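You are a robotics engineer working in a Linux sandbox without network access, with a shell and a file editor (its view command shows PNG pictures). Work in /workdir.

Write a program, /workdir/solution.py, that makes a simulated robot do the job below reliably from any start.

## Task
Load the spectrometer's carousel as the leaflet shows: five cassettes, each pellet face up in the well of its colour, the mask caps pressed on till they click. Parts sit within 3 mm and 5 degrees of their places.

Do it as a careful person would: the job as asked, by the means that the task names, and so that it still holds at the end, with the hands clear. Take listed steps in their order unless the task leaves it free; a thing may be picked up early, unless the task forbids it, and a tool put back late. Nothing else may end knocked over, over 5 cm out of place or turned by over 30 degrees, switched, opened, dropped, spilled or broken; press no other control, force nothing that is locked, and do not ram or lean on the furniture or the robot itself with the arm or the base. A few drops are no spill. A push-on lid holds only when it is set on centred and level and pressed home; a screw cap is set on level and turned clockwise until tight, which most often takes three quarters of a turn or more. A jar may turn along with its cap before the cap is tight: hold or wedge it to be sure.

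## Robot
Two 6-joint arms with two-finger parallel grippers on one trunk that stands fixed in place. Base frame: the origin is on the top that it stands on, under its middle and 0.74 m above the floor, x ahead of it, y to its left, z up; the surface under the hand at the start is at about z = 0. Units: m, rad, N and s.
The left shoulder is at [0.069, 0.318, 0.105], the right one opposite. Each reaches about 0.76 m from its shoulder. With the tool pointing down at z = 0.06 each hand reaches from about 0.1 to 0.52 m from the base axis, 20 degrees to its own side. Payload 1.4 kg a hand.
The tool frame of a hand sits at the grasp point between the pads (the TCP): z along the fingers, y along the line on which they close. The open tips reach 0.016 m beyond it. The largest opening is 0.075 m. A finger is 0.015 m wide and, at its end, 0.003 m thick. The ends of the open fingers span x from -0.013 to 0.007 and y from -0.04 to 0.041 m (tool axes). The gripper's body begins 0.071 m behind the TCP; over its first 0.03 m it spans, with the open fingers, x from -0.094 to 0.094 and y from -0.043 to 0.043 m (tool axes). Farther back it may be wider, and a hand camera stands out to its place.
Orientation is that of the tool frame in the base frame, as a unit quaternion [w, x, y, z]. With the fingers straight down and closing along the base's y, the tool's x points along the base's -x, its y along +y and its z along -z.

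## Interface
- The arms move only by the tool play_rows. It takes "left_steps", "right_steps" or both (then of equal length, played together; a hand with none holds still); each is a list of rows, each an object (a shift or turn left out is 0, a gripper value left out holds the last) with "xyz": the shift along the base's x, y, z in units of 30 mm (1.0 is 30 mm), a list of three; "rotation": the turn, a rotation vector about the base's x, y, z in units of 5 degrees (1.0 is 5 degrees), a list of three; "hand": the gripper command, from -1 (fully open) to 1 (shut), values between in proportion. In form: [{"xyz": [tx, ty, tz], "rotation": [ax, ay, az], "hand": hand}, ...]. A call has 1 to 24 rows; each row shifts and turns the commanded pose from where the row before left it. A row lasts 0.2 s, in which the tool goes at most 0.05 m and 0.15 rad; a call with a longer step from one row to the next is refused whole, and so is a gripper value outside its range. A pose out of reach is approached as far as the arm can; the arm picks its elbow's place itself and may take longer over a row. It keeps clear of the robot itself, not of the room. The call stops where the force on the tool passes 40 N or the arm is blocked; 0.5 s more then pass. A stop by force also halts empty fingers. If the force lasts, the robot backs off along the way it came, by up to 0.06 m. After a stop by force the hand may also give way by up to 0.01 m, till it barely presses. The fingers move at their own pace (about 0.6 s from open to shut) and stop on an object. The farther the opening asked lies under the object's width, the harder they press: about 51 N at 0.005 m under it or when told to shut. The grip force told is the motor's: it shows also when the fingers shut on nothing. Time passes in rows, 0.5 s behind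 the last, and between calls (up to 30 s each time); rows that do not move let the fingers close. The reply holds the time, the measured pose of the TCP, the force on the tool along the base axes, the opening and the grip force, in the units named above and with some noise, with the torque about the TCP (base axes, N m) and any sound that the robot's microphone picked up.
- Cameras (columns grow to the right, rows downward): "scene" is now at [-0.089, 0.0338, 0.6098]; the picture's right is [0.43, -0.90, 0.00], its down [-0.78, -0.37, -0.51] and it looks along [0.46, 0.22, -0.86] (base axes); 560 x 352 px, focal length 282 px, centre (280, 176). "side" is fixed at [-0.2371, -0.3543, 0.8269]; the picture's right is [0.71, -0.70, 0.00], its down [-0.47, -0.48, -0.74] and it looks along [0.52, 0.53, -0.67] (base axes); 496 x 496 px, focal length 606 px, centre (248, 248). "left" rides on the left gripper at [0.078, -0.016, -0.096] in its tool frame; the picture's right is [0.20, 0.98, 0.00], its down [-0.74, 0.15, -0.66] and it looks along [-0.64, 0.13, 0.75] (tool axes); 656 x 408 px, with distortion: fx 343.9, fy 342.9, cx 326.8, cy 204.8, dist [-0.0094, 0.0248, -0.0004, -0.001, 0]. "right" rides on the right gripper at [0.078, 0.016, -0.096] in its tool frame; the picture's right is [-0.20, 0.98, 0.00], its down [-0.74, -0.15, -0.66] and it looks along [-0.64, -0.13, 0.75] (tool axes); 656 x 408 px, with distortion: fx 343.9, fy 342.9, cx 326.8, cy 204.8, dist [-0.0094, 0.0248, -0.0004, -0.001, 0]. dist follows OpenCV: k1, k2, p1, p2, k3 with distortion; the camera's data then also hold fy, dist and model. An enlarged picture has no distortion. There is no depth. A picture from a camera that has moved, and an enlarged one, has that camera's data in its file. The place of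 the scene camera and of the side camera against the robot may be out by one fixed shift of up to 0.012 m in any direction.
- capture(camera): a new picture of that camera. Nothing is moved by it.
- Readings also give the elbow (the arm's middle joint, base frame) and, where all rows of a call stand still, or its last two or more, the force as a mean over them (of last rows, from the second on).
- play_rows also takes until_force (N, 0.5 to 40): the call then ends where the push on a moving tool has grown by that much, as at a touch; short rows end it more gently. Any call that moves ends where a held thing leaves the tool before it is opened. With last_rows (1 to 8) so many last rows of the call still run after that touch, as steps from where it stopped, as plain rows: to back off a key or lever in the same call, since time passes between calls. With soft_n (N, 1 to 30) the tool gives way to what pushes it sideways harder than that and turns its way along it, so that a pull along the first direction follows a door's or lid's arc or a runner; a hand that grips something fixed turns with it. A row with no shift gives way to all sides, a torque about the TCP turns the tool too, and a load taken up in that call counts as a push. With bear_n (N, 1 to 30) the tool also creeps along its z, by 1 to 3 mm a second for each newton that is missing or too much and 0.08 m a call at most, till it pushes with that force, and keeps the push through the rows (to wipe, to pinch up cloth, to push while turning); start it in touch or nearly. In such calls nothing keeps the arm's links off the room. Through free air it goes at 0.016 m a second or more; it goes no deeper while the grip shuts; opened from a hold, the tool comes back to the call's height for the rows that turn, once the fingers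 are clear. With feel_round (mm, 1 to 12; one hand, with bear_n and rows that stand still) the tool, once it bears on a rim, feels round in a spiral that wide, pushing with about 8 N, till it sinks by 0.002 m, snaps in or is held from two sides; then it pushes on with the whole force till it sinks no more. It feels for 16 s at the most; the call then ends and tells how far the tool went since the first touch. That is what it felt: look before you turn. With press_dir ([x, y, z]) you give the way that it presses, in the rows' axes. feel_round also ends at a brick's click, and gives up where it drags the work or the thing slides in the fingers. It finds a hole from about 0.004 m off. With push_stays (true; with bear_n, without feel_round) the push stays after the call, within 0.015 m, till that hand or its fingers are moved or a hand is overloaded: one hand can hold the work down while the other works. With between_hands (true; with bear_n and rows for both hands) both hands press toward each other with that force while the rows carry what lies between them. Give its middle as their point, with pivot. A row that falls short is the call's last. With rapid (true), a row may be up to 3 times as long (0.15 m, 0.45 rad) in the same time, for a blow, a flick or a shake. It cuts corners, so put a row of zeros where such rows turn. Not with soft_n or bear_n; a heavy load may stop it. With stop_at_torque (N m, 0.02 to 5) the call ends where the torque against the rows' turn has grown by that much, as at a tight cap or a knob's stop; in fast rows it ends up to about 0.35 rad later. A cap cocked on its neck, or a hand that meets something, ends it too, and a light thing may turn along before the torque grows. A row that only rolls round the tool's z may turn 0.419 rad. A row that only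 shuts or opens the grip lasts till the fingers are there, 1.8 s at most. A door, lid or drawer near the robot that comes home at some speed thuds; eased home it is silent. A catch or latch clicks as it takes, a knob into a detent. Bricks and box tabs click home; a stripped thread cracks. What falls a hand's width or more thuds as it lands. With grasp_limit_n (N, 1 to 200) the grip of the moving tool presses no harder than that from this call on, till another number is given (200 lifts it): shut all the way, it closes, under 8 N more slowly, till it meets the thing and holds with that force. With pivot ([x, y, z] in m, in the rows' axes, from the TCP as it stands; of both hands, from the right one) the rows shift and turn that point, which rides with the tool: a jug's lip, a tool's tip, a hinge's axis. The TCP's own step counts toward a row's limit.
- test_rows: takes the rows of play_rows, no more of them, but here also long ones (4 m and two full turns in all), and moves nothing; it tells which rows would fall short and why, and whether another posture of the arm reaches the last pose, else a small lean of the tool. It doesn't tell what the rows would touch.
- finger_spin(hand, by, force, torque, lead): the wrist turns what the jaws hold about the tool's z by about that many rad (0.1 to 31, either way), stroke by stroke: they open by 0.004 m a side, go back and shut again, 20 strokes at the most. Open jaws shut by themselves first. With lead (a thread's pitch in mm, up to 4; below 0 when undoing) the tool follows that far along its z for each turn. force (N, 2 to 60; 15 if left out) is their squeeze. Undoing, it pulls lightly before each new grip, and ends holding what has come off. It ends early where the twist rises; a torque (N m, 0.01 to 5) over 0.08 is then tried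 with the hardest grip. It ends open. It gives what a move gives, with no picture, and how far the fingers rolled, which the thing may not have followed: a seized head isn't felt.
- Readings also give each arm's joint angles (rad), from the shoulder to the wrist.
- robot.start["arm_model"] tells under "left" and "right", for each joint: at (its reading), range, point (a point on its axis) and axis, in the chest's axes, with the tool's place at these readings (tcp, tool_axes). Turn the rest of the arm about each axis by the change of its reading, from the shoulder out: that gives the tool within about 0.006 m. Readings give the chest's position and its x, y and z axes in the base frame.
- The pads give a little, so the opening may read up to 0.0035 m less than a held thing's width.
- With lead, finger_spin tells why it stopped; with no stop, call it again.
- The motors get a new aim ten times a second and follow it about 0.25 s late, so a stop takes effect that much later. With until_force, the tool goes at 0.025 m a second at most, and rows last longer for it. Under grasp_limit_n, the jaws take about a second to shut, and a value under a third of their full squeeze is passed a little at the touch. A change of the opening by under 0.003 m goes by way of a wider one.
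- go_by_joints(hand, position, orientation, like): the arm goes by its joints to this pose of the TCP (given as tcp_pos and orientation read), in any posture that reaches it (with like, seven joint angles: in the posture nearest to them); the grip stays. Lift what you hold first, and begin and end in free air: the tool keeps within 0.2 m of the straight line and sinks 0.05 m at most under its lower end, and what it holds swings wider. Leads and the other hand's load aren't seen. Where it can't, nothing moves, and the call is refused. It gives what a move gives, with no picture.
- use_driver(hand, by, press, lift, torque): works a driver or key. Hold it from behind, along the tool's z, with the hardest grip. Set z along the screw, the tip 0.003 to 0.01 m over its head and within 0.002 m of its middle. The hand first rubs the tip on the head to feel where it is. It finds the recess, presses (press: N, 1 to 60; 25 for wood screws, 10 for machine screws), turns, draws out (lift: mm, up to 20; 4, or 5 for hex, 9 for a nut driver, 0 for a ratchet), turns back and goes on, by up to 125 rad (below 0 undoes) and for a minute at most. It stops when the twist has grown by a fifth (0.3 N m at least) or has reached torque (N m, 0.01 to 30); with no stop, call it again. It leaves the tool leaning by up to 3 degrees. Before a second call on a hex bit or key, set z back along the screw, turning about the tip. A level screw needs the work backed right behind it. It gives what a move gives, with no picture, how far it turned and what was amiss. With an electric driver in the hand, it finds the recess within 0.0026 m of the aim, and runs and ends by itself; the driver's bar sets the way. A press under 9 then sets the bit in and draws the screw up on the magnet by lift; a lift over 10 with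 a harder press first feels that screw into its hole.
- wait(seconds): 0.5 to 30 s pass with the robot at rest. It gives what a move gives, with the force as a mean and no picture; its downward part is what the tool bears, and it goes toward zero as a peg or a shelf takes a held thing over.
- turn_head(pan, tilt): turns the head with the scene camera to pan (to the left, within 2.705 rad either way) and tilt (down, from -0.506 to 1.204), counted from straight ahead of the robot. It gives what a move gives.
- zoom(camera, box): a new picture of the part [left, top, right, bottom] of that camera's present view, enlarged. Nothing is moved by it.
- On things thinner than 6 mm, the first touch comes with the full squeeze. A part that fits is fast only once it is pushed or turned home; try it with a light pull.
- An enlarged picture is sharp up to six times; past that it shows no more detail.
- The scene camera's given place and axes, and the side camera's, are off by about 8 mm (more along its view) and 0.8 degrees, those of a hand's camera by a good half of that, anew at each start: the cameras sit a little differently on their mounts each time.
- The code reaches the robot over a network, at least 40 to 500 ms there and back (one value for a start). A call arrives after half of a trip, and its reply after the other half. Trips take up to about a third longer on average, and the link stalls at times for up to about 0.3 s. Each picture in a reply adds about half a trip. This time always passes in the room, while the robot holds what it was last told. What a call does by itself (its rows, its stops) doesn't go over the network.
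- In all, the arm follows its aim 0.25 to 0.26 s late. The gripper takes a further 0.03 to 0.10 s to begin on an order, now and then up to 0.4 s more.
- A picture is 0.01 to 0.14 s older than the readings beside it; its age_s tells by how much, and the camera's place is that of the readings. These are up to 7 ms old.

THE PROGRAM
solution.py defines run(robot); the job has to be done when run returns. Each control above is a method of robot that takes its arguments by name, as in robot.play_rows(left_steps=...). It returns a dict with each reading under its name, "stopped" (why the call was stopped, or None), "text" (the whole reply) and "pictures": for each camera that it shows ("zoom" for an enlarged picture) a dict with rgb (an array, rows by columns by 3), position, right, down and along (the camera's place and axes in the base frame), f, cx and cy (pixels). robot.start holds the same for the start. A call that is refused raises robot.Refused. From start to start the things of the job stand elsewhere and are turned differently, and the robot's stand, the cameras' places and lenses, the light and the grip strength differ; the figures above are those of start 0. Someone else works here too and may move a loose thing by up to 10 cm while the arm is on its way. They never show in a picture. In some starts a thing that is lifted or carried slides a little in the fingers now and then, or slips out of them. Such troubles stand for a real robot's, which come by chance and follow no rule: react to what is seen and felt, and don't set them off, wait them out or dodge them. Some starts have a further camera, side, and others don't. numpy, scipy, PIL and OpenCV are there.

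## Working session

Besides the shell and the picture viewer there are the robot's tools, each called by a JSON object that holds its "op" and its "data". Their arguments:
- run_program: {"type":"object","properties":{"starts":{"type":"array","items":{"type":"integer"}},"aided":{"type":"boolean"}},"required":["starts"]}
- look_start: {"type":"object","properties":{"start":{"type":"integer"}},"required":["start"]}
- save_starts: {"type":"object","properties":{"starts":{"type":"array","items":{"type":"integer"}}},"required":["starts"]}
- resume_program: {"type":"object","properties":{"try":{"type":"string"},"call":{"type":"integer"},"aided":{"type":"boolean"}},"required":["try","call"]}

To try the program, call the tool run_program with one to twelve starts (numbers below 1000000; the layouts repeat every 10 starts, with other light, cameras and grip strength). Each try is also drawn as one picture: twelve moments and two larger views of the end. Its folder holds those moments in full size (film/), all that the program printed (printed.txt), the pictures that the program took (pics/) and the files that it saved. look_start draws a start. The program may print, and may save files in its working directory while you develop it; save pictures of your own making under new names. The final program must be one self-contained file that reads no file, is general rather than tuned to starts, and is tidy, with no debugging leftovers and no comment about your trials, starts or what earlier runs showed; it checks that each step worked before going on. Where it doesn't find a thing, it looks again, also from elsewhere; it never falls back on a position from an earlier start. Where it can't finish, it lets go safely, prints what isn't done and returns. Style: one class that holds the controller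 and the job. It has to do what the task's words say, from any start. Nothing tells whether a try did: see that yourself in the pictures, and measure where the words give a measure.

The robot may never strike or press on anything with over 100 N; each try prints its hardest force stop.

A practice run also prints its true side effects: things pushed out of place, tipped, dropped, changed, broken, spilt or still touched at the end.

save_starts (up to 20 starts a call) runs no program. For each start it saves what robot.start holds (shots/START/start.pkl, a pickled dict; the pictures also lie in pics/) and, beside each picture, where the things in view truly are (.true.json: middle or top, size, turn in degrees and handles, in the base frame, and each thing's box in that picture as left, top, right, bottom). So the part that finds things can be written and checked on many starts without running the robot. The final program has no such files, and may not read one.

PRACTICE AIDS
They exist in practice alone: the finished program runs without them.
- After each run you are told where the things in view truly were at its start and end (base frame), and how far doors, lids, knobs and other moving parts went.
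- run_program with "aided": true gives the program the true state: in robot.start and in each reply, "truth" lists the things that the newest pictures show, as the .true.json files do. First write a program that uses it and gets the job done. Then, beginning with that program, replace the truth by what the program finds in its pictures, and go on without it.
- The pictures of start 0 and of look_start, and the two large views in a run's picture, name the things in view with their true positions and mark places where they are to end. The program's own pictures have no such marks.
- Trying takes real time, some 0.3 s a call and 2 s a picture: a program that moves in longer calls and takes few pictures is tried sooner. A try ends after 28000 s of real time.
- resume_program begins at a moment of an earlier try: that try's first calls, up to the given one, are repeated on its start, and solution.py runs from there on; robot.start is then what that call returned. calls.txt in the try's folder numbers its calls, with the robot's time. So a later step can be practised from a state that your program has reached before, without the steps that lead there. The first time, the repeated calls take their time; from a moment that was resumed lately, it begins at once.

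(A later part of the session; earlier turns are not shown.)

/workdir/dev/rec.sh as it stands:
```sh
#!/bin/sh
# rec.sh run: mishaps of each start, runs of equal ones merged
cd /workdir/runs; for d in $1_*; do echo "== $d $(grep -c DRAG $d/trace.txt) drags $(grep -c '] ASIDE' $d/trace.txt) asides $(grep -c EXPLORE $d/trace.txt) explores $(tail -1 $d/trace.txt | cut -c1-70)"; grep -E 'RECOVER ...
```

{"op": "run_program", "data": {"starts": [10,11,12,13,14,15,16,17,18,19], "aided": true}}

```text
start 10: the program ran to its end; ended at 92 s after 48 calls; force stops 0; side effects: none; picture: runs/021_start10/film.png
truly, at the start (base frame, m): cassette body middle [0.195, 0.449, 0.016], turned 84.0 degrees; pellet support middle [0.309, 0.548, 0.02], turned -110.0 degrees; red ore pellet middle [0.114, 0.092, 0.006], turned -127.0 degrees; cassette body middle [0.311, 0.653, 0.016], turned -99.0 degrees; pellet support middle [0.454, 0.652, 0.02], turned -24.0 degrees; white ore pellet middle [0.342, -0.016, 0.006], turned -166.0 degrees; cassette body middle [0.219, 0.687, 0.016], turned -163.0 degrees; pellet support middle [0.114, 0.51, 0.02], turned 167.0 degrees; orange ore pellet middle [0.449, 0.301, 0.006], turned -168.0 degrees; cassette body middle [0.304, 0.471, 0.016], turned -119.0 degrees; pellet support middle [0.433, 0.72, 0.02], turned 152.0 degrees; black ore pellet middle [0.242, 0.046, 0.006], turned 112.0 degrees; cassette body middle [0.399, 0.473, 0.016], turned 77.0 degrees; pellet support middle [0.281, 0.769, 0.02], turned 156.0 degrees; green ore pellet middle [0.314, 0.178, 0.006], turned 65.0 degrees; mask cap middle [0.145, 0.175, 0.015], turned 150.0 degrees
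truly, at the end (base frame, m): cassette body middle [0.195, 0.449, 0.016], turned 84.0 degrees; pellet support middle [0.309, 0.548, 0.02], turned -110.0 degrees; red ore pellet middle [0.114, 0.092, 0.006], turned -127.0 degrees; cassette body middle [0.311, 0.653, 0.016], turned -99.0 degrees; pellet support middle [0.454, 0.652, 0.02], turned -24.0 degrees; white ore pellet middle [0.342, -0.016, 0.006], turned -166.0 degrees; cassette body middle [0.219, 0.687, 0.016], turned -163.0 degrees; pellet support middle [0.114, 0.51, 0.02], turned 167.0 degrees; orange ore pellet middle [0.449, 0.301, 0.006], turned -168.0 degrees; cassette body middle [0.304, 0.471, 0.016], turned -119.0 degrees; pellet support middle [0.433, 0.72, 0.02], turned 152.0 degrees; black ore pellet middle [0.242, 0.046, 0.006], turned 112.0 degrees; cassette body middle [0.399, 0.473, 0.016], turned 77.0 degrees; pellet support middle [0.281, 0.769, 0.02], turned 156.0 degrees; green ore pellet middle [0.314, 0.178, 0.006], turned 65.0 degrees; mask cap middle [0.145, 0.175, 0.015], turned 150.0 degrees
~~~^^^^^^^^^^^^^^^^^^^^
  File "solution.py", line 1607, in fetch
    (self.pick if plan.stroke is None else self.drag)(plan)
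    ~~~~~~~~~~~~~~~~~~~~~~~~~~~~~~~~~~~~~~~~~~~~~~~~~^^^^^^
  File "solution.py", line 1753, in pick
    s.tag='pick'; s.say('PICK %s%s'%(s.desc(p),(' ASIDE' if p.hold.aside else '')+' axis %s'%p.hold.part.axis*(p.hold.part.axis[2]<.5))); super().pick(p); h=s.held[p.arm]
                                                                                  ~~~~~~~~~~~~~~~~~~~~~~~~~~~^^~~~~~~~~~~~~~~~~~~~~~~~
TypeError: can't multiply sequence by non-int of type 'numpy.bool'

[48 v16] END stacks [0, 0, 0, 0, 0] real 178 sim 92

start 11: the program ran to its end; ended at 101 s after 45 calls; force stops 0; side effects: none; picture: runs/021_start11/film.png
truly, at the start (base frame, m): cassette body middle [0.451, 0.387, 0.016], turned -122.0 degrees; pellet support middle [0.513, 0.569, 0.02], turned 114.0 degrees; red ore pellet middle [0.134, -0.252, 0.006], turned -136.0 degrees; cassette body middle [0.82, 0.413, 0.016], turned 171.0 degrees; pellet support middle [0.612, 0.2, 0.02], turned 144.0 degrees; white ore pellet middle [0.106, -0.053, 0.006], turned 104.0 degrees; cassette body middle [0.652, 0.47, 0.016], turned -3.0 degrees; pellet support middle [0.788, 0.568, 0.02], turned -37.0 degrees; orange ore pellet middle [0.237, 0.076, 0.006], turned 21.0 degrees; cassette body middle [0.608, 0.398, 0.016], turned 137.0 degrees; pellet support middle [0.591, 0.275, 0.02], turned -29.0 degrees; black ore pellet middle [0.318, 0.093, 0.006], turned 32.0 degrees; cassette body middle [0.504, 0.316, 0.016], turned 171.0 degrees; pellet support middle [0.709, 0.351, 0.02], turned 109.0 degrees; green ore pellet middle [0.337, -0.19, 0.006], turned 119.0 degrees; mask cap middle [0.301, 0.243, 0.015], turned -34.0 degrees
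truly, at the end (base frame, m): cassette body middle [0.451, 0.387, 0.016], turned -122.0 degrees; pellet support middle [0.513, 0.569, 0.02], turned 114.0 degrees; red ore pellet middle [0.134, -0.252, 0.006], turned -136.0 degrees; cassette body middle [0.82, 0.413, 0.016], turned 171.0 degrees; pellet support middle [0.612, 0.2, 0.02], turned 144.0 degrees; white ore pellet middle [0.106, -0.053, 0.006], turned 104.0 degrees; cassette body middle [0.652, 0.47, 0.016], turned -3.0 degrees; pellet support middle [0.788, 0.568, 0.02], turned -37.0 degrees; orange ore pellet middle [0.237, 0.076, 0.006], turned 21.0 degrees; cassette body middle [0.608, 0.398, 0.016], turned 137.0 degrees; pellet support middle [0.591, 0.275, 0.02], turned -29.0 degrees; black ore pellet middle [0.318, 0.093, 0.006], turned 32.0 degrees; cassette body middle [0.504, 0.316, 0.016], turned 171.0 degrees; pellet support middle [0.709, 0.351, 0.02], turned 109.0 degrees; green ore pellet middle [0.337, -0.19, 0.006], turned 119.0 degrees; mask cap middle [0.301, 0.243, 0.015], turned -34.0 degrees
~~~^^^^^^^^^^^^^^^^^^^^
  File "solution.py", line 1607, in fetch
    (self.pick if plan.stroke is None else self.drag)(plan)
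    ~~~~~~~~~~~~~~~~~~~~~~~~~~~~~~~~~~~~~~~~~~~~~~~~~^^^^^^
  File "solution.py", line 1753, in pick
    s.tag='pick'; s.say('PICK %s%s'%(s.desc(p),(' ASIDE' if p.hold.aside else '')+' axis %s'%p.hold.part.axis*(p.hold.part.axis[2]<.5))); super().pick(p); h=s.held[p.arm]
                                                                                  ~~~~~~~~~~~~~~~~~~~~~~~~~~~^^~~~~~~~~~~~~~~~~~~~~~~~
TypeError: can't multiply sequence by non-int of type 'numpy.bool'

[45 v15] END stacks [0, 0, 0, 0, 0] real 165 sim 100

start 12: the program ran to its end; ended at 144 s after 72 calls; force stops 0; side effects: none; picture: runs/021_start12/film.png
truly, at the start (base frame, m): cassette body middle [0.491, 0.39, 0.016], turned 141.0 degrees; pellet support middle [0.673, 0.416, 0.02], turned -112.0 degrees; red ore pellet middle [0.04, 0.082, 0.006], turned -123.0 degrees; cassette body middle [0.586, 0.338, 0.016], turned 1.0 degrees; pellet support middle [0.822, 0.387, 0.02], turned -79.0 degrees; white ore pellet middle [0.206, 0.106, 0.006], turned 102.0 degrees; cassette body middle [0.629, 0.494, 0.016], turned -2.0 degrees; pellet support middle [0.733, 0.472, 0.02], turned -177.0 degrees; orange ore pellet middle [0.316, -0.218, 0.006], turned 108.0 degrees; cassette body middle [0.691, 0.564, 0.016], turned -112.0 degrees; pellet support middle [0.713, 0.303, 0.02], turned -52.0 degrees; black ore pellet middle [0.298, -0.096, 0.006], turned 139.0 degrees; cassette body middle [0.327, 0.395, 0.016], turned -43.0 degrees; pellet support middle [0.58, 0.156, 0.02], turned -56.0 degrees; green ore pellet middle [0.347, 0.118, 0.006], turned -7.0 degrees; mask cap middle [0.29, 0.261, 0.015], turned 153.0 degrees
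truly, at the end (base frame, m): cassette body middle [0.491, 0.39, 0.016], turned 141.0 degrees; pellet support middle [0.673, 0.416, 0.02], turned -112.0 degrees; red ore pellet middle [0.04, 0.082, 0.006], turned -123.0 degrees; cassette body middle [0.586, 0.338, 0.016], turned 1.0 degrees; pellet support middle [0.822, 0.387, 0.02], turned -79.0 degrees; white ore pellet middle [0.206, 0.106, 0.006], turned 102.0 degrees; cassette body middle [0.629, 0.494, 0.016], turned -2.0 degrees; pellet support middle [0.733, 0.472, 0.02], turned -177.0 degrees; orange ore pellet middle [0.316, -0.218, 0.006], turned 108.0 degrees; cassette body middle [0.691, 0.564, 0.016], turned -112.0 degrees; pellet support middle [0.713, 0.303, 0.02], turned -52.0 degrees; black ore pellet middle [0.298, -0.096, 0.006], turned 139.0 degrees; cassette body middle [0.327, 0.395, 0.016], turned -43.0 degrees; pellet support middle [0.58, 0.156, 0.02], turned -56.0 degrees; green ore pellet middle [0.347, 0.118, 0.006], turned -7.0 degrees; mask cap middle [0.29, 0.261, 0.015], turned 153.0 degrees
~~~^^^^^^^^^^^^^^^^^^^^
  File "solution.py", line 1607, in fetch
    (self.pick if plan.stroke is None else self.drag)(plan)
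    ~~~~~~~~~~~~~~~~~~~~~~~~~~~~~~~~~~~~~~~~~~~~~~~~~^^^^^^
  File "solution.py", line 1753, in pick
    s.tag='pick'; s.say('PICK %s%s'%(s.desc(p),(' ASIDE' if p.hold.aside else '')+' axis %s'%p.hold.part.axis*(p.hold.part.axis[2]<.5))); super().pick(p); h=s.held[p.arm]
                                                                                  ~~~~~~~~~~~~~~~~~~~~~~~~~~~^^~~~~~~~~~~~~~~~~~~~~~~~
TypeError: can't multiply sequence by non-int of type 'numpy.bool'

[72 v22] END stacks [0, 0, 0, 0, 0] real 233 sim 143

start 13: the program ran to its end; ended at 120 s after 59 calls; force stops 0; side effects: none; picture: runs/021_start13/film.png
truly, at the start (base frame, m): cassette body middle [0.194, 0.365, 0.016], turned -26.0 degrees; pellet support middle [0.441, 0.525, 0.02], turned -146.0 degrees; red ore pellet middle [0.422, -0.185, 0.006], turned 162.0 degrees; cassette body middle [0.448, 0.783, 0.016], turned -156.0 degrees; pellet support middle [0.161, 0.725, 0.02], turned 68.0 degrees; white ore pellet middle [0.218, -0.112, 0.006], turned 110.0 degrees; cassette body middle [0.135, 0.606, 0.016], turned 175.0 degrees; pellet support middle [0.223, 0.591, 0.02], turned 104.0 degrees; orange ore pellet middle [0.259, 0.141, 0.006], turned 3.0 degrees; cassette body middle [0.417, 0.676, 0.016], turned -33.0 degrees; pellet support middle [0.455, 0.345, 0.02], turned -125.0 degrees; black ore pellet middle [0.282, 0.038, 0.006], turned 122.0 degrees; cassette body middle [0.304, 0.731, 0.016], turned 36.0 degrees; pellet support middle [0.265, 0.518, 0.02], turned 138.0 degrees; green ore pellet middle [0.416, -0.116, 0.006], turned -11.0 degrees; mask cap middle [0.133, -0.086, 0.015], turned -51.0 degrees
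truly, at the end (base frame, m): cassette body middle [0.194, 0.365, 0.016], turned -26.0 degrees; pellet support middle [0.441, 0.525, 0.02], turned -146.0 degrees; red ore pellet middle [0.422, -0.185, 0.006], turned 162.0 degrees; cassette body middle [0.448, 0.783, 0.016], turned -156.0 degrees; pellet support middle [0.161, 0.725, 0.02], turned 68.0 degrees; white ore pellet middle [0.218, -0.112, 0.006], turned 110.0 degrees; cassette body middle [0.135, 0.606, 0.016], turned 175.0 degrees; pellet support middle [0.223, 0.591, 0.02], turned 104.0 degrees; orange ore pellet middle [0.259, 0.141, 0.006], turned 3.0 degrees; cassette body middle [0.417, 0.676, 0.016], turned -33.0 degrees; pellet support middle [0.455, 0.345, 0.02], turned -125.0 degrees; black ore pellet middle [0.282, 0.038, 0.006], turned 122.0 degrees; cassette body middle [0.304, 0.731, 0.016], turned 36.0 degrees; pellet support middle [0.265, 0.518, 0.02], turned 138.0 degrees; green ore pellet middle [0.416, -0.116, 0.006], turned -11.0 degrees; mask cap middle [0.133, -0.086, 0.015], turned -51.0 degrees
~~~^^^^^^^^^^^^^^^^^^^^
  File "solution.py", line 1607, in fetch
    (self.pick if plan.stroke is None else self.drag)(plan)
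    ~~~~~~~~~~~~~~~~~~~~~~~~~~~~~~~~~~~~~~~~~~~~~~~~~^^^^^^
  File "solution.py", line 1753, in pick
    s.tag='pick'; s.say('PICK %s%s'%(s.desc(p),(' ASIDE' if p.hold.aside else '')+' axis %s'%p.hold.part.axis*(p.hold.part.axis[2]<.5))); super().pick(p); h=s.held[p.arm]
                                                                                  ~~~~~~~~~~~~~~~~~~~~~~~~~~~^^~~~~~~~~~~~~~~~~~~~~~~~
TypeError: can't multiply sequence by non-int of type 'numpy.bool'

[59 v19] END stacks [0, 0, 0, 0, 0] real 201 sim 119

start 14: the program ran to its end; ended at 102 s after 52 calls; force stops 0; side effects: none; picture: runs/021_start14/film.png
truly, at the start (base frame, m): cassette body middle [0.487, 0.138, 0.016], turned 78.0 degrees; pellet support middle [0.51, 0.416, 0.02], turned 150.0 degrees; red ore pellet middle [0.069, -0.05, 0.006], turned 84.0 degrees; cassette body middle [0.41, 0.365, 0.016], turned -16.0 degrees; pellet support middle [0.673, 0.582, 0.02], turned 164.0 degrees; white ore pellet middle [0.199, 0.202, 0.006], turned -130.0 degrees; cassette body middle [0.212, 0.292, 0.016], turned 48.0 degrees; pellet support middle [0.674, 0.412, 0.02], turned -19.0 degrees; orange ore pellet middle [0.369, -0.151, 0.006], turned -176.0 degrees; cassette body middle [0.743, 0.47, 0.016], turned 125.0 degrees; pellet support middle [0.424, 0.515, 0.02], turned 150.0 degrees; black ore pellet middle [-0.117, -0.034, 0.006], turned 142.0 degrees; cassette body middle [0.406, 0.008, 0.016], turned 118.0 degrees; pellet support middle [0.515, 0.247, 0.02], turned -28.0 degrees; green ore pellet middle [0.065, 0.113, 0.006], turned 155.0 degrees; mask cap middle [0.179, -0.216, 0.015], turned -4.0 degrees
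truly, at the end (base frame, m): cassette body middle [0.487, 0.138, 0.016], turned 78.0 degrees; pellet support middle [0.51, 0.416, 0.02], turned 150.0 degrees; red ore pellet middle [0.069, -0.05, 0.006], turned 84.0 degrees; cassette body middle [0.41, 0.365, 0.016], turned -16.0 degrees; pellet support middle [0.673, 0.582, 0.02], turned 164.0 degrees; white ore pellet middle [0.199, 0.202, 0.006], turned -130.0 degrees; cassette body middle [0.212, 0.292, 0.016], turned 48.0 degrees; pellet support middle [0.674, 0.412, 0.02], turned -19.0 degrees; orange ore pellet middle [0.369, -0.151, 0.006], turned -176.0 degrees; cassette body middle [0.743, 0.47, 0.016], turned 125.0 degrees; pellet support middle [0.424, 0.515, 0.02], turned 150.0 degrees; black ore pellet middle [-0.117, -0.034, 0.006], turned 142.0 degrees; cassette body middle [0.406, 0.008, 0.016], turned 118.0 degrees; pellet support middle [0.515, 0.247, 0.02], turned -28.0 degrees; green ore pellet middle [0.065, 0.113, 0.006], turned 155.0 degrees; mask cap middle [0.179, -0.216, 0.015], turned -4.0 degrees
~~~^^^^^^^^^^^^^^^^^^^^
  File "solution.py", line 1607, in fetch
    (self.pick if plan.stroke is None else self.drag)(plan)
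    ~~~~~~~~~~~~~~~~~~~~~~~~~~~~~~~~~~~~~~~~~~~~~~~~~^^^^^^
  File "solution.py", line 1753, in pick
    s.tag='pick'; s.say('PICK %s%s'%(s.desc(p),(' ASIDE' if p.hold.aside else '')+' axis %s'%p.hold.part.axis*(p.hold.part.axis[2]<.5))); super().pick(p); h=s.held[p.arm]
                                                                                  ~~~~~~~~~~~~~~~~~~~~~~~~~~~^^~~~~~~~~~~~~~~~~~~~~~~~
TypeError: can't multiply sequence by non-int of type 'numpy.bool'

[52 v17] END stacks [0, 0, 0, 0, 0] real 180 sim 102

start 15: the program ran to its end; ended at 151 s after 72 calls; force stops 0; side effects: none; picture: runs/021_start15/film.png
truly, at the start (base frame, m): cassette body middle [0.28, -0.021, 0.016], turned -41.0 degrees; pellet support middle [0.261, 0.077, 0.02], turned -42.0 degrees; red ore pellet middle [0.503, -0.113, 0.006], turned -25.0 degrees; cassette body middle [0.04, -0.109, 0.016], turned 48.0 degrees; pellet support middle [0.156, 0.025, 0.02], turned -171.0 degrees; white ore pellet middle [0.53, -0.179, 0.006], turned 70.0 degrees; cassette body middle [0.182, -0.217, 0.016], turned -176.0 degrees; pellet support middle [0.101, -0.068, 0.02], turned -6.0 degrees; orange ore pellet middle [0.754, -0.403, 0.006], turned 28.0 degrees; cassette body middle [-0.042, 0.202, 0.016], turned -137.0 degrees; pellet support middle [0.19, 0.096, 0.02], turned -86.0 degrees; black ore pellet middle [0.566, -0.515, 0.006], turned 117.0 degrees; cassette body middle [0.401, 0.018, 0.016], turned -13.0 degrees; pellet support middle [0.277, 0.194, 0.02], turned -131.0 degrees; green ore pellet middle [0.602, -0.23, 0.006], turned 12.0 degrees; mask cap middle [0.634, -0.311, 0.015], turned 24.0 degrees
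truly, at the end (base frame, m): cassette body middle [0.28, -0.021, 0.016], turned -41.0 degrees; pellet support middle [0.261, 0.077, 0.02], turned -42.0 degrees; red ore pellet middle [0.503, -0.113, 0.006], turned -25.0 degrees; cassette body middle [0.04, -0.109, 0.016], turned 48.0 degrees; pellet support middle [0.156, 0.025, 0.02], turned -171.0 degrees; white ore pellet middle [0.53, -0.179, 0.006], turned 70.0 degrees; cassette body middle [0.182, -0.217, 0.016], turned -176.0 degrees; pellet support middle [0.101, -0.068, 0.02], turned -6.0 degrees; orange ore pellet middle [0.754, -0.403, 0.006], turned 28.0 degrees; cassette body middle [-0.042, 0.202, 0.016], turned -137.0 degrees; pellet support middle [0.19, 0.096, 0.02], turned -86.0 degrees; black ore pellet middle [0.566, -0.515, 0.006], turned 117.0 degrees; cassette body middle [0.401, 0.018, 0.016], turned -13.0 degrees; pellet support middle [0.277, 0.194, 0.02], turned -131.0 degrees; green ore pellet middle [0.602, -0.23, 0.006], turned 12.0 degrees; mask cap middle [0.634, -0.311, 0.015], turned 24.0 degrees
~~~^^^^^^^^^^^^^^^^^^^^
  File "solution.py", line 1607, in fetch
    (self.pick if plan.stroke is None else self.drag)(plan)
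    ~~~~~~~~~~~~~~~~~~~~~~~~~~~~~~~~~~~~~~~~~~~~~~~~~^^^^^^
  File "solution.py", line 1753, in pick
    s.tag='pick'; s.say('PICK %s%s'%(s.desc(p),(' ASIDE' if p.hold.aside else '')+' axis %s'%p.hold.part.axis*(p.hold.part.axis[2]<.5))); super().pick(p); h=s.held[p.arm]
                                                                                  ~~~~~~~~~~~~~~~~~~~~~~~~~~~^^~~~~~~~~~~~~~~~~~~~~~~~
TypeError: can't multiply sequence by non-int of type 'numpy.bool'

[72 v22] END stacks [0, 0, 0, 0, 0] real 243 sim 151

start 16: the program ran to its end; ended at 150 s after 75 calls; force stops 0; side effects: none; picture: runs/021_start16/film.png
truly, at the start (base frame, m): cassette body middle [0.273, 0.176, 0.016], turned -175.0 degrees; pellet support middle [0.442, 0.566, 0.02], turned -66.0 degrees; red ore pellet middle [0.074, 0.163, 0.006], turned 74.0 degrees; cassette body middle [0.28, 0.402, 0.016], turned 62.0 degrees; pellet support middle [0.575, 0.374, 0.02], turned 90.0 degrees; white ore pellet middle [0.242, -0.14, 0.006], turned -152.0 degrees; cassette body middle [0.442, 0.401, 0.016], turned -156.0 degrees; pellet support middle [0.674, 0.576, 0.02], turned 82.0 degrees; orange ore pellet middle [0.434, 0.145, 0.006], turned -119.0 degrees; cassette body middle [0.634, 0.678, 0.016], turned -78.0 degrees; pellet support middle [0.675, 0.379, 0.02], turned -158.0 degrees; black ore pellet middle [0.117, 0.352, 0.006], turned 141.0 degrees; cassette body middle [0.499, 0.228, 0.016], turned -15.0 degrees; pellet support middle [0.629, 0.491, 0.02], turned 38.0 degrees; green ore pellet middle [0.166, 0.136, 0.006], turned -70.0 degrees; mask cap middle [-0.035, -0.105, 0.015], turned 86.0 degrees
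truly, at the end (base frame, m): cassette body middle [0.273, 0.176, 0.016], turned -175.0 degrees; pellet support middle [0.442, 0.566, 0.02], turned -66.0 degrees; red ore pellet middle [0.074, 0.163, 0.006], turned 74.0 degrees; cassette body middle [0.28, 0.402, 0.016], turned 62.0 degrees; pellet support middle [0.575, 0.374, 0.02], turned 90.0 degrees; white ore pellet middle [0.242, -0.14, 0.006], turned -152.0 degrees; cassette body middle [0.442, 0.401, 0.016], turned -156.0 degrees; pellet support middle [0.674, 0.576, 0.02], turned 82.0 degrees; orange ore pellet middle [0.434, 0.145, 0.006], turned -119.0 degrees; cassette body middle [0.634, 0.678, 0.016], turned -78.0 degrees; pellet support middle [0.675, 0.379, 0.02], turned -158.0 degrees; black ore pellet middle [0.117, 0.352, 0.006], turned 141.0 degrees; cassette body middle [0.499, 0.228, 0.016], turned -15.0 degrees; pellet support middle [0.629, 0.491, 0.02], turned 38.0 degrees; green ore pellet middle [0.166, 0.136, 0.006], turned -70.0 degrees; mask cap middle [-0.035, -0.105, 0.015], turned 86.0 degrees
~~~^^^^^^^^^^^^^^^^^^^^
  File "solution.py", line 1607, in fetch
    (self.pick if plan.stroke is None else self.drag)(plan)
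    ~~~~~~~~~~~~~~~~~~~~~~~~~~~~~~~~~~~~~~~~~~~~~~~~~^^^^^^
  File "solution.py", line 1753, in pick
    s.tag='pick'; s.say('PICK %s%s'%(s.desc(p),(' ASIDE' if p.hold.aside else '')+' axis %s'%p.hold.part.axis*(p.hold.part.axis[2]<.5))); super().pick(p); h=s.held[p.arm]
                                                                                  ~~~~~~~~~~~~~~~~~~~~~~~~~~~^^~~~~~~~~~~~~~~~~~~~~~~~
TypeError: can't multiply sequence by non-int of type 'numpy.bool'

[75 v23] END stacks [0, 0, 0, 0, 0] real 247 sim 149

start 17: the program ran to its end; ended at 84 s after 45 calls; force stops 0; side effects: none; picture: runs/021_start17/film.png
truly, at the start (base frame, m): cassette body middle [0.606, 0.481, 0.016], turned 118.0 degrees; pellet support middle [0.448, 0.366, 0.02], turned -158.0 degrees; red ore pellet middle [0.132, -0.046, 0.006], turned -164.0 degrees; cassette body middle [0.231, 0.319, 0.016], turned -90.0 degrees; pellet support middle [0.561, 0.395, 0.02], turned 1.0 degrees; white ore pellet middle [0.328, 0.016, 0.006], turned -135.0 degrees; cassette body middle [0.77, 0.451, 0.016], turned 2.0 degrees; pellet support middle [0.719, 0.526, 0.02], turned -74.0 degrees; orange ore pellet middle [0.016, 0.149, 0.006], turned 92.0 degrees; cassette body middle [0.343, 0.43, 0.016], turned 108.0 degrees; pellet support middle [0.572, 0.297, 0.02], turned -118.0 degrees; black ore pellet middle [0.222, -0.153, 0.006], turned -81.0 degrees; cassette body middle [0.662, 0.31, 0.016], turned -43.0 degrees; pellet support middle [0.513, 0.445, 0.02], turned 57.0 degrees; green ore pellet middle [-0.121, 0.007, 0.006], turned -11.0 degrees; mask cap middle [0.226, 0.115, 0.015], turned 123.0 degrees
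truly, at the end (base frame, m): cassette body middle [0.606, 0.481, 0.016], turned 118.0 degrees; pellet support middle [0.448, 0.366, 0.02], turned -158.0 degrees; red ore pellet middle [0.132, -0.046, 0.006], turned -164.0 degrees; cassette body middle [0.231, 0.319, 0.016], turned -90.0 degrees; pellet support middle [0.561, 0.395, 0.02], turned 1.0 degrees; white ore pellet middle [0.328, 0.016, 0.006], turned -135.0 degrees; cassette body middle [0.77, 0.451, 0.016], turned 2.0 degrees; pellet support middle [0.719, 0.526, 0.02], turned -74.0 degrees; orange ore pellet middle [0.016, 0.149, 0.006], turned 92.0 degrees; cassette body middle [0.343, 0.43, 0.016], turned 108.0 degrees; pellet support middle [0.572, 0.297, 0.02], turned -118.0 degrees; black ore pellet middle [0.222, -0.153, 0.006], turned -81.0 degrees; cassette body middle [0.662, 0.31, 0.016], turned -43.0 degrees; pellet support middle [0.513, 0.445, 0.02], turned 57.0 degrees; green ore pellet middle [-0.121, 0.007, 0.006], turned -11.0 degrees; mask cap middle [0.226, 0.115, 0.015], turned 123.0 degrees
~~~^^^^^^^^^^^^^^^^^^^^
  File "solution.py", line 1607, in fetch
    (self.pick if plan.stroke is None else self.drag)(plan)
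    ~~~~~~~~~~~~~~~~~~~~~~~~~~~~~~~~~~~~~~~~~~~~~~~~~^^^^^^
  File "solution.py", line 1753, in pick
    s.tag='pick'; s.say('PICK %s%s'%(s.desc(p),(' ASIDE' if p.hold.aside else '')+' axis %s'%p.hold.part.axis*(p.hold.part.axis[2]<.5))); super().pick(p); h=s.held[p.arm]
                                                                                  ~~~~~~~~~~~~~~~~~~~~~~~~~~~^^~~~~~~~~~~~~~~~~~~~~~~~
TypeError: can't multiply sequence by non-int of type 'numpy.bool'

[45 v15] END stacks [0, 0, 0, 0, 0] real 158 sim 84

start 18: the program ran to its end; ended at 83 s after 45 calls; force stops 0; side effects: none; picture: runs/021_start18/film.png
truly, at the start (base frame, m): cassette body middle [0.641, 0.25, 0.016], turned -101.0 degrees; pellet support middle [0.63, 0.521, 0.02], turned -52.0 degrees; red ore pellet middle [0.309, -0.166, 0.006], turned 40.0 degrees; cassette body middle [0.316, 0.47, 0.016], turned 99.0 degrees; pellet support middle [0.414, 0.33, 0.02], turned -101.0 degrees; white ore pellet middle [0.554, 0.163, 0.006], turned 5.0 degrees; cassette body middle [0.44, 0.466, 0.016], turned -106.0 degrees; pellet support middle [0.631, 0.419, 0.02], turned 160.0 degrees; orange ore pellet middle [0.157, 0.138, 0.006], turned -121.0 degrees; cassette body middle [0.499, 0.392, 0.016], turned -58.0 degrees; pellet support middle [0.517, 0.226, 0.02], turned 103.0 degrees; black ore pellet middle [0.262, -0.22, 0.006], turned -10.0 degrees; cassette body middle [0.758, 0.478, 0.016], turned 167.0 degrees; pellet support middle [0.234, 0.33, 0.02], turned -135.0 degrees; green ore pellet middle [0.089, -0.054, 0.006], turned -47.0 degrees; mask cap middle [0.242, 0.085, 0.015], turned 85.0 degrees
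truly, at the end (base frame, m): cassette body middle [0.641, 0.25, 0.016], turned -101.0 degrees; pellet support middle [0.63, 0.521, 0.02], turned -52.0 degrees; red ore pellet middle [0.309, -0.166, 0.006], turned 40.0 degrees; cassette body middle [0.316, 0.47, 0.016], turned 99.0 degrees; pellet support middle [0.414, 0.33, 0.02], turned -101.0 degrees; white ore pellet middle [0.554, 0.163, 0.006], turned 5.0 degrees; cassette body middle [0.44, 0.466, 0.016], turned -106.0 degrees; pellet support middle [0.631, 0.419, 0.02], turned 160.0 degrees; orange ore pellet middle [0.157, 0.138, 0.006], turned -121.0 degrees; cassette body middle [0.499, 0.392, 0.016], turned -58.0 degrees; pellet support middle [0.517, 0.226, 0.02], turned 103.0 degrees; black ore pellet middle [0.262, -0.22, 0.006], turned -10.0 degrees; cassette body middle [0.758, 0.478, 0.016], turned 167.0 degrees; pellet support middle [0.234, 0.33, 0.02], turned -135.0 degrees; green ore pellet middle [0.089, -0.054, 0.006], turned -47.0 degrees; mask cap middle [0.242, 0.085, 0.015], turned 85.0 degrees
~~~^^^^^^^^^^^^^^^^^^^^
  File "solution.py", line 1607, in fetch
    (self.pick if plan.stroke is None else self.drag)(plan)
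    ~~~~~~~~~~~~~~~~~~~~~~~~~~~~~~~~~~~~~~~~~~~~~~~~~^^^^^^
  File "solution.py", line 1753, in pick
    s.tag='pick'; s.say('PICK %s%s'%(s.desc(p),(' ASIDE' if p.hold.aside else '')+' axis %s'%p.hold.part.axis*(p.hold.part.axis[2]<.5))); super().pick(p); h=s.held[p.arm]
                                                                                  ~~~~~~~~~~~~~~~~~~~~~~~~~~~^^~~~~~~~~~~~~~~~~~~~~~~~
TypeError: can't multiply sequence by non-int of type 'numpy.bool'

[45 v15] END stacks [0, 0, 0, 0, 0] real 159 sim 83

start 19: the program ran to its end; ended at 95 s after 45 calls; force stops 0; side effects: none; picture: runs/021_start19/film.png
truly, at the start (base frame, m): cassette body middle [0.239, -0.263, 0.016], turned 149.0 degrees; pellet support middle [0.219, 0.138, 0.02], turned 23.0 degrees; red ore pellet middle [0.678, -0.571, 0.006], turned -56.0 degrees; cassette body middle [0.207, -0.1, 0.016], turned -57.0 degrees; pellet support middle [0.37, -0.086, 0.02], turned -95.0 degrees; white ore pellet middle [0.401, -0.348, 0.006], turned -28.0 degrees; cassette body middle [0.416, 0.006, 0.016], turned -19.0 degrees; pellet support middle [0.297, -0.154, 0.02], turned 31.0 degrees; orange ore pellet middle [0.529, -0.29, 0.006], turned -101.0 degrees; cassette body middle [0.114, 0.115, 0.016], turned -51.0 degrees; pellet support middle [0.541, -0.131, 0.02], turned 22.0 degrees; black ore pellet middle [0.434, -0.505, 0.006], turned 132.0 degrees; cassette body middle [0.283, 0.084, 0.016], turned -135.0 degrees; pellet support middle [0.139, 0.023, 0.02], turned -152.0 degrees; green ore pellet middle [0.614, -0.217, 0.006], turned 161.0 degrees; mask cap middle [0.536, -0.552, 0.015], turned 150.0 degrees
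truly, at the end (base frame, m): cassette body middle [0.239, -0.263, 0.016], turned 149.0 degrees; pellet support middle [0.219, 0.138, 0.02], turned 23.0 degrees; red ore pellet middle [0.678, -0.571, 0.006], turned -56.0 degrees; cassette body middle [0.207, -0.1, 0.016], turned -57.0 degrees; pellet support middle [0.37, -0.086, 0.02], turned -95.0 degrees; white ore pellet middle [0.401, -0.348, 0.006], turned -28.0 degrees; cassette body middle [0.416, 0.006, 0.016], turned -19.0 degrees; pellet support middle [0.297, -0.154, 0.02], turned 31.0 degrees; orange ore pellet middle [0.529, -0.29, 0.006], turned -101.0 degrees; cassette body middle [0.114, 0.115, 0.016], turned -51.0 degrees; pellet support middle [0.541, -0.131, 0.02], turned 22.0 degrees; black ore pellet middle [0.434, -0.505, 0.006], turned 132.0 degrees; cassette body middle [0.283, 0.084, 0.016], turned -135.0 degrees; pellet support middle [0.139, 0.023, 0.02], turned -152.0 degrees; green ore pellet middle [0.614, -0.217, 0.006], turned 161.0 degrees; mask cap middle [0.536, -0.552, 0.015], turned 150.0 degrees
~~~^^^^^^^^^^^^^^^^^^^^
  File "solution.py", line 1607, in fetch
    (self.pick if plan.stroke is None else self.drag)(plan)
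    ~~~~~~~~~~~~~~~~~~~~~~~~~~~~~~~~~~~~~~~~~~~~~~~~~^^^^^^
  File "solution.py", line 1753, in pick
    s.tag='pick'; s.say('PICK %s%s'%(s.desc(p),(' ASIDE' if p.hold.aside else '')+' axis %s'%p.hold.part.axis*(p.hold.part.axis[2]<.5))); super().pick(p); h=s.held[p.arm]
                                                                                  ~~~~~~~~~~~~~~~~~~~~~~~~~~~^^~~~~~~~~~~~~~~~~~~~~~~~
TypeError: can't multiply sequence by non-int of type 'numpy.bool'

[45 v15] END stacks [0, 0, 0, 0, 0] real 171 sim 94
```

```bash
cd /workdir/dev; ./rec.sh 021 130 14
```

```text
== 021_start10 0 drags 0 asides 1 explores [48 v16] END stacks [0, 0, 0, 0, 0] real 178 sim 92
  TypeError:can't TypeError: can't multiply sequence by non-int of type 'numpy.bool' 
== 021_start11 0 drags 0 asides 0 explores [45 v15] END stacks [0, 0, 0, 0, 0] real 165 sim 100
  TypeError:can't TypeError: can't multiply sequence by non-int of type 'numpy.bool' 
== 021_start12 0 drags 0 asides 3 explores [72 v22] END stacks [0, 0, 0, 0, 0] real 233 sim 143
  TypeError:can't TypeError: can't multiply sequence by non-int of type 'numpy.bool' 
== 021_start13 0 drags 0 asides 4 explores [59 v19] END stacks [0, 0, 0, 0, 0] real 201 sim 119
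  TypeError:can't TypeError: can't multiply sequence by non-int of type 'numpy.bool' 
== 021_start14 0 drags 0 asides 2 explores [52 v17] END stacks [0, 0, 0, 0, 0] real 180 sim 102
  TypeError:can't TypeError: can't multiply sequence by non-int of type 'numpy.bool' 
== 021_start15 0 drags 0 asides 3 explores [72 v22] END stacks [0, 0, 0, 0, 0] real 243 sim 151
  TypeError:can't TypeError: can't multiply sequence by non-int of type 'numpy.bool' 
== 021_start16 0 drags 0 asides 4 explores [75 v23] END stacks [0, 0, 0, 0, 0] real 247 sim 149
  TypeError:can't TypeError: can't multiply sequence by non-int of type 'numpy.bool' 
== 021_start17 0 drags 0 asides 0 explores [45 v15] END stacks [0, 0, 0, 0, 0] real 158 sim 84
  TypeError:can't TypeError: can't multiply sequence by non-int of type 'numpy.bool' 
== 021_start18 0 drags 0 asides 0 explores [45 v15] END stacks [0, 0, 0, 0, 0] real 159 sim 83
  TypeError:can't TypeError: can't multiply sequence by non-int of type 'numpy.bool' 
== 021_start19 0 drags 0 asides 0 explores [45 v15] END stacks [0, 0, 0, 0, 0] real 171 sim 94
  TypeError:can't TypeError: can't multiply sequence by non-int of type 'numpy.bool' 
```

```bash
cd /workdir/dev; cat t_dbg.py; wc -l src/*.py; cat build.sh
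```

```text
import pickle,time,traceback,zlib
np.set_printoptions(precision=1,suppress=True,linewidth=200)
class Spy:
    def __init__(s,robot,L): s.r=robot; s.L=L; s.start=robot.start; s.Refused=robot.Refused; s.n=0; s.calls=[]; s.truth=robot.start.get('truth') or []
    def __getattr__(s,name):
        f=getattr(s.r,name)
        def g(**k):
            s.n+=1; r=f(**k)
            if r.get('truth') and name!='test_rows': s.truth=r['truth']
            if 'pictures' in r and r['pictures']: s.pic=r['pictures']
            if name=='play_rows' and (r['stopped'] or 'heard' in r['text'] and 'snap' not in r['text']): s.L.say('   !! %s | %s'%(r['stopped'],[l for l in r['text'].split('\n') if 'heard' in l]),True)
            if name=='play_rows': s.calls.append((s.n,s.L.tag,len(list(k.values())[0]),{a:b for a,b in r.items() if a not in('pictures','text','truth')}))
            return r
        return g
class Debug(CarouselLoader):
    def __init__(s,robot):
        s.tag=''; s.t0=time.time(); s.out=open('trace.txt','w'); s.logf=open('log.pkl','wb'); s.views=0; s.depth=0
        pickle.dump(robot.start,s.logf); super().__init__(Spy(robot,s))
    def say(s,t,loud=False):
        t='[%d v%d] %s'%(s.robot.n,s.views,t); s.out.write(t+'\n'); s.out.flush()
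        if loud: print(t[:170])
    def snap(s):
        d={k:v for k,v in s.__dict__.items() if k not in('robot','out','logf','last_view','reading')}
        for k in('doubt','inland','votes'): d[k]=np.float16(d[k])
        d['last_view']={k:v and Record(joints=getattr(v,'joints',None)) for k,v in s.last_view.items()}
        d['reading']={k:v for k,v in s.reading.items() if k not in('pictures','truth','arm_model')}
        return zlib.compress(pickle.dumps(d),1)
    def picture(s,camera,box=None):
        st=s.snap(); v=super().picture(camera,box); pic=dict(s.robot.pic['zoom' if box else camera]); pic['png']=cv2.imencode('.png',pic.pop('rgb'))[1]
        pickle.dump(dict(cam=camera,tag=s.tag,pic=pic,state=st,truth=s.robot.truth,call=s.robot.n),s.logf); s.logf.flush(); s.views+=1
        return v
    def name(s,t): return '%s%s%s'%('' if t.colour=='plain' else t.colour+' ',t.kind,s.foot(t)[:2]*1e3)+('~%s'%t.axis if t.axis[2]<.5 else '')
    def look(s,camera,discover=(),box=None,focus=None):
        before=list(s.things); v=super().look(camera,discover,box,focus)
        s.say('  look %s seen %d new %s lost %s missing %s'%(camera,len(v.seen),[s.name(t) for t in s.things if t not in before] if camera!='scene' else '',[s.name(t) for t in before if t not in s.things],s.missing()))
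        return v
    def near(s,p,kind):
        T=[t for t in s.robot.truth if kind in t['name'].replace('pellet support','support')]
        if not T: return ''
        t=min(T,key=lambda t:norm(np.array(t['centre'])-p)); return 'truth%s tilt %s'%(np.array(t['centre'])*1e3,t['tilt']) if norm(np.array(t['centre'])-p)<.05 else ''
    def desc(s,p):
        pl,ax=s.pose(p.arm,p.joints); return '%s %s cost %.1f lean %.2f open %.0f q %s'%(p.arm,s.name(p.hold.part),p.cost,np.arccos(-ax[2,2]),p.opening*1e3,np.degrees(p.joints).round())
    def pick(s,p):
        s.tag='pick'; s.say('PICK %s%s'%(s.desc(p),(' ASIDE' if p.hold.aside else '')+' axis %s'%p.hold.part.axis*(p.hold.part.axis[2]<.5))); super().pick(p); h=s.held[p.arm]
        s.say('  held w %.1f foot err %s'%(s.reading[p.arm+'_opening']*1e3,(h.foot-p.hold.foot)*1e3))
    def drag(s,p):
        s.tag='drag'; s.say('DRAG %s stroke %s %s'%(s.desc(p),p.stroke*1e3,s.near(s.top(p.hold.part),p.hold.part.kind))); super().drag(p); s.say('  dragged '+s.near(s.top(p.hold.part),p.hold.part.kind))
    def sight(s,p):
        d=super().sight(p); s.say('  sight %s q %.2f %s'%(d*1e3,p.hold.part.fit.quality,s.near(s.top(p.hold.part),p.hold.part.kind))); return d
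    def settle(s,arm,point,target,tol,ahead=0.0):
        def err(a): pl,ax=s.pose(arm,s.joints(arm)+a*SHOULDER); return (pl+ax@point-target)*1e3
        n=s.robot.n; e=err(ahead); a=super().settle(arm,point,target,tol,ahead); s.say('  settle %s -> %s in %d'%(e,err(a),s.robot.n-n)); return a
    def measure_hold(s,view):
        h=s.held[view.camera]; f,a=h.foot.copy(),h.axis.copy(); super().measure_hold(view); h=s.held[view.camera]; p,ax=s.held_pose(view.camera)
        s.say('  hold dfoot %s daxis %s at %s %s'%((h.foot-f)*1e3,np.degrees(h.axis-a),(p+ax*KINDS[h.part.kind].height/2)*1e3,s.near(p,h.part.kind)))
    def insert(s,arm,well):
        s.tag='insert'; s.say('INSERT %s %s'%(s.held[arm].part.kind,s.name(well))); super().insert(arm,well)
    def enter(s,arm,goal,seat,height):
        super().enter(arm,goal,seat,height); s.say('  entered %s (mouth %.0f)'%((s.held_pose(arm)[0]-seat)*1e3,height*1e3))
    def seat(s,arm,goal,seat):
        try: super().seat(arm,goal,seat)
        finally: s.say('  seated %s snap %s F %s %s'%((s.held_pose(arm)[0]-seat)*1e3,s.snapped,s.reading[arm+'_ft_force'],s.near(seat+UP*.01,s.held[arm].part.kind)))
    def check_seat(s,stance,well,floor):
        part=well.stack[-1]
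        try: super().check_seat(stance,well,floor)
        finally: s.say('  check off %s lean %s q %.2f %s'%((s.foot(part)-s.foot(well))[:2]*1e3,np.degrees(part.fit.axis[:2]),part.fit.quality,s.near(s.top(part),part.kind)))
    def set_aside(s,arm): s.tag='aside'; s.say('ASIDE'); super().set_aside(arm)
    def plan_aside(s,arm):
        t=time.time(); p=super().plan_aside(arm); s.say('  spot %s'%(p and '%s axis %s fall %.2f lean %.2f'%(p.spot*1e3,p.axis,p.fall,np.arccos(-s.pose(arm,p.joints)[1][2,2])))+' %.1fs'%(time.time()-t)); return p
    def explore(s): s.tag='explore'; s.say('EXPLORE %s'%s.missing()); super().explore()
    def calibrate(s,arm):
        if arm in s.calibrated: return
        s.tag='cal'; s.say('CALIBRATE '+arm); super().calibrate(arm); e=s.state[BLOCK[arm]]; s.say('  base %s off %s mount %s'%(e[SHIFT]*1e3,np.degrees(e[OFFSET]),e[MOUNT_SHIFT]*1e3))
    def recover(s): s.say('RECOVER '+traceback.format_exc().strip().split('\n')[-1][:200]); super().recover()
    def lookouts(s,st,thing,floor):
        t=time.time(); r=super().lookouts(st,thing,floor); p=s.pose(st.arm,st.joints)[0]; s.say('  lookouts %s %.1fs'%([(s.pose(st.arm,j)[0]-p)*1e3 for j in r],time.time()-t)); return r
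import builtins
def print(*a):
    if not str(a[0]).startswith('Mishap'): builtins.print(*a)
def run(robot):
    L=Debug(robot)
    try: L.load()
    except Exception: L.say(traceback.format_exc()); print(traceback.format_exc()[-600:])
    L.say('END stacks %s real %.0f sim %.0f'%([len(w.stack) for w in L.loose('well')],time.time()-L.t0,L.reading['clock']),True)
    pickle.dump(L.robot.calls,open('calls.pkl','wb')); pickle.dump(L.snap(),open('end.pkl','wb'))
  203 src/a_head.py
   91 src/b_model.py
  298 src/c_vision.py
  292 src/d_map.py
  137 src/e_motion.py
  256 src/f_plan.py
  221 src/g_skill.py
  205 src/h_job.py
    4 src/z_run.py
 1707 total
#!/bin/sh
# build.sh [tail.py]: assembles solution.py; with a tail, a practice version
cd /workdir/dev; cat src/*.py "$@" > ../solution.py; python3 -m py_compile ../solution.py && wc -l ../solution.py; rm -rf ../__pycache__
```

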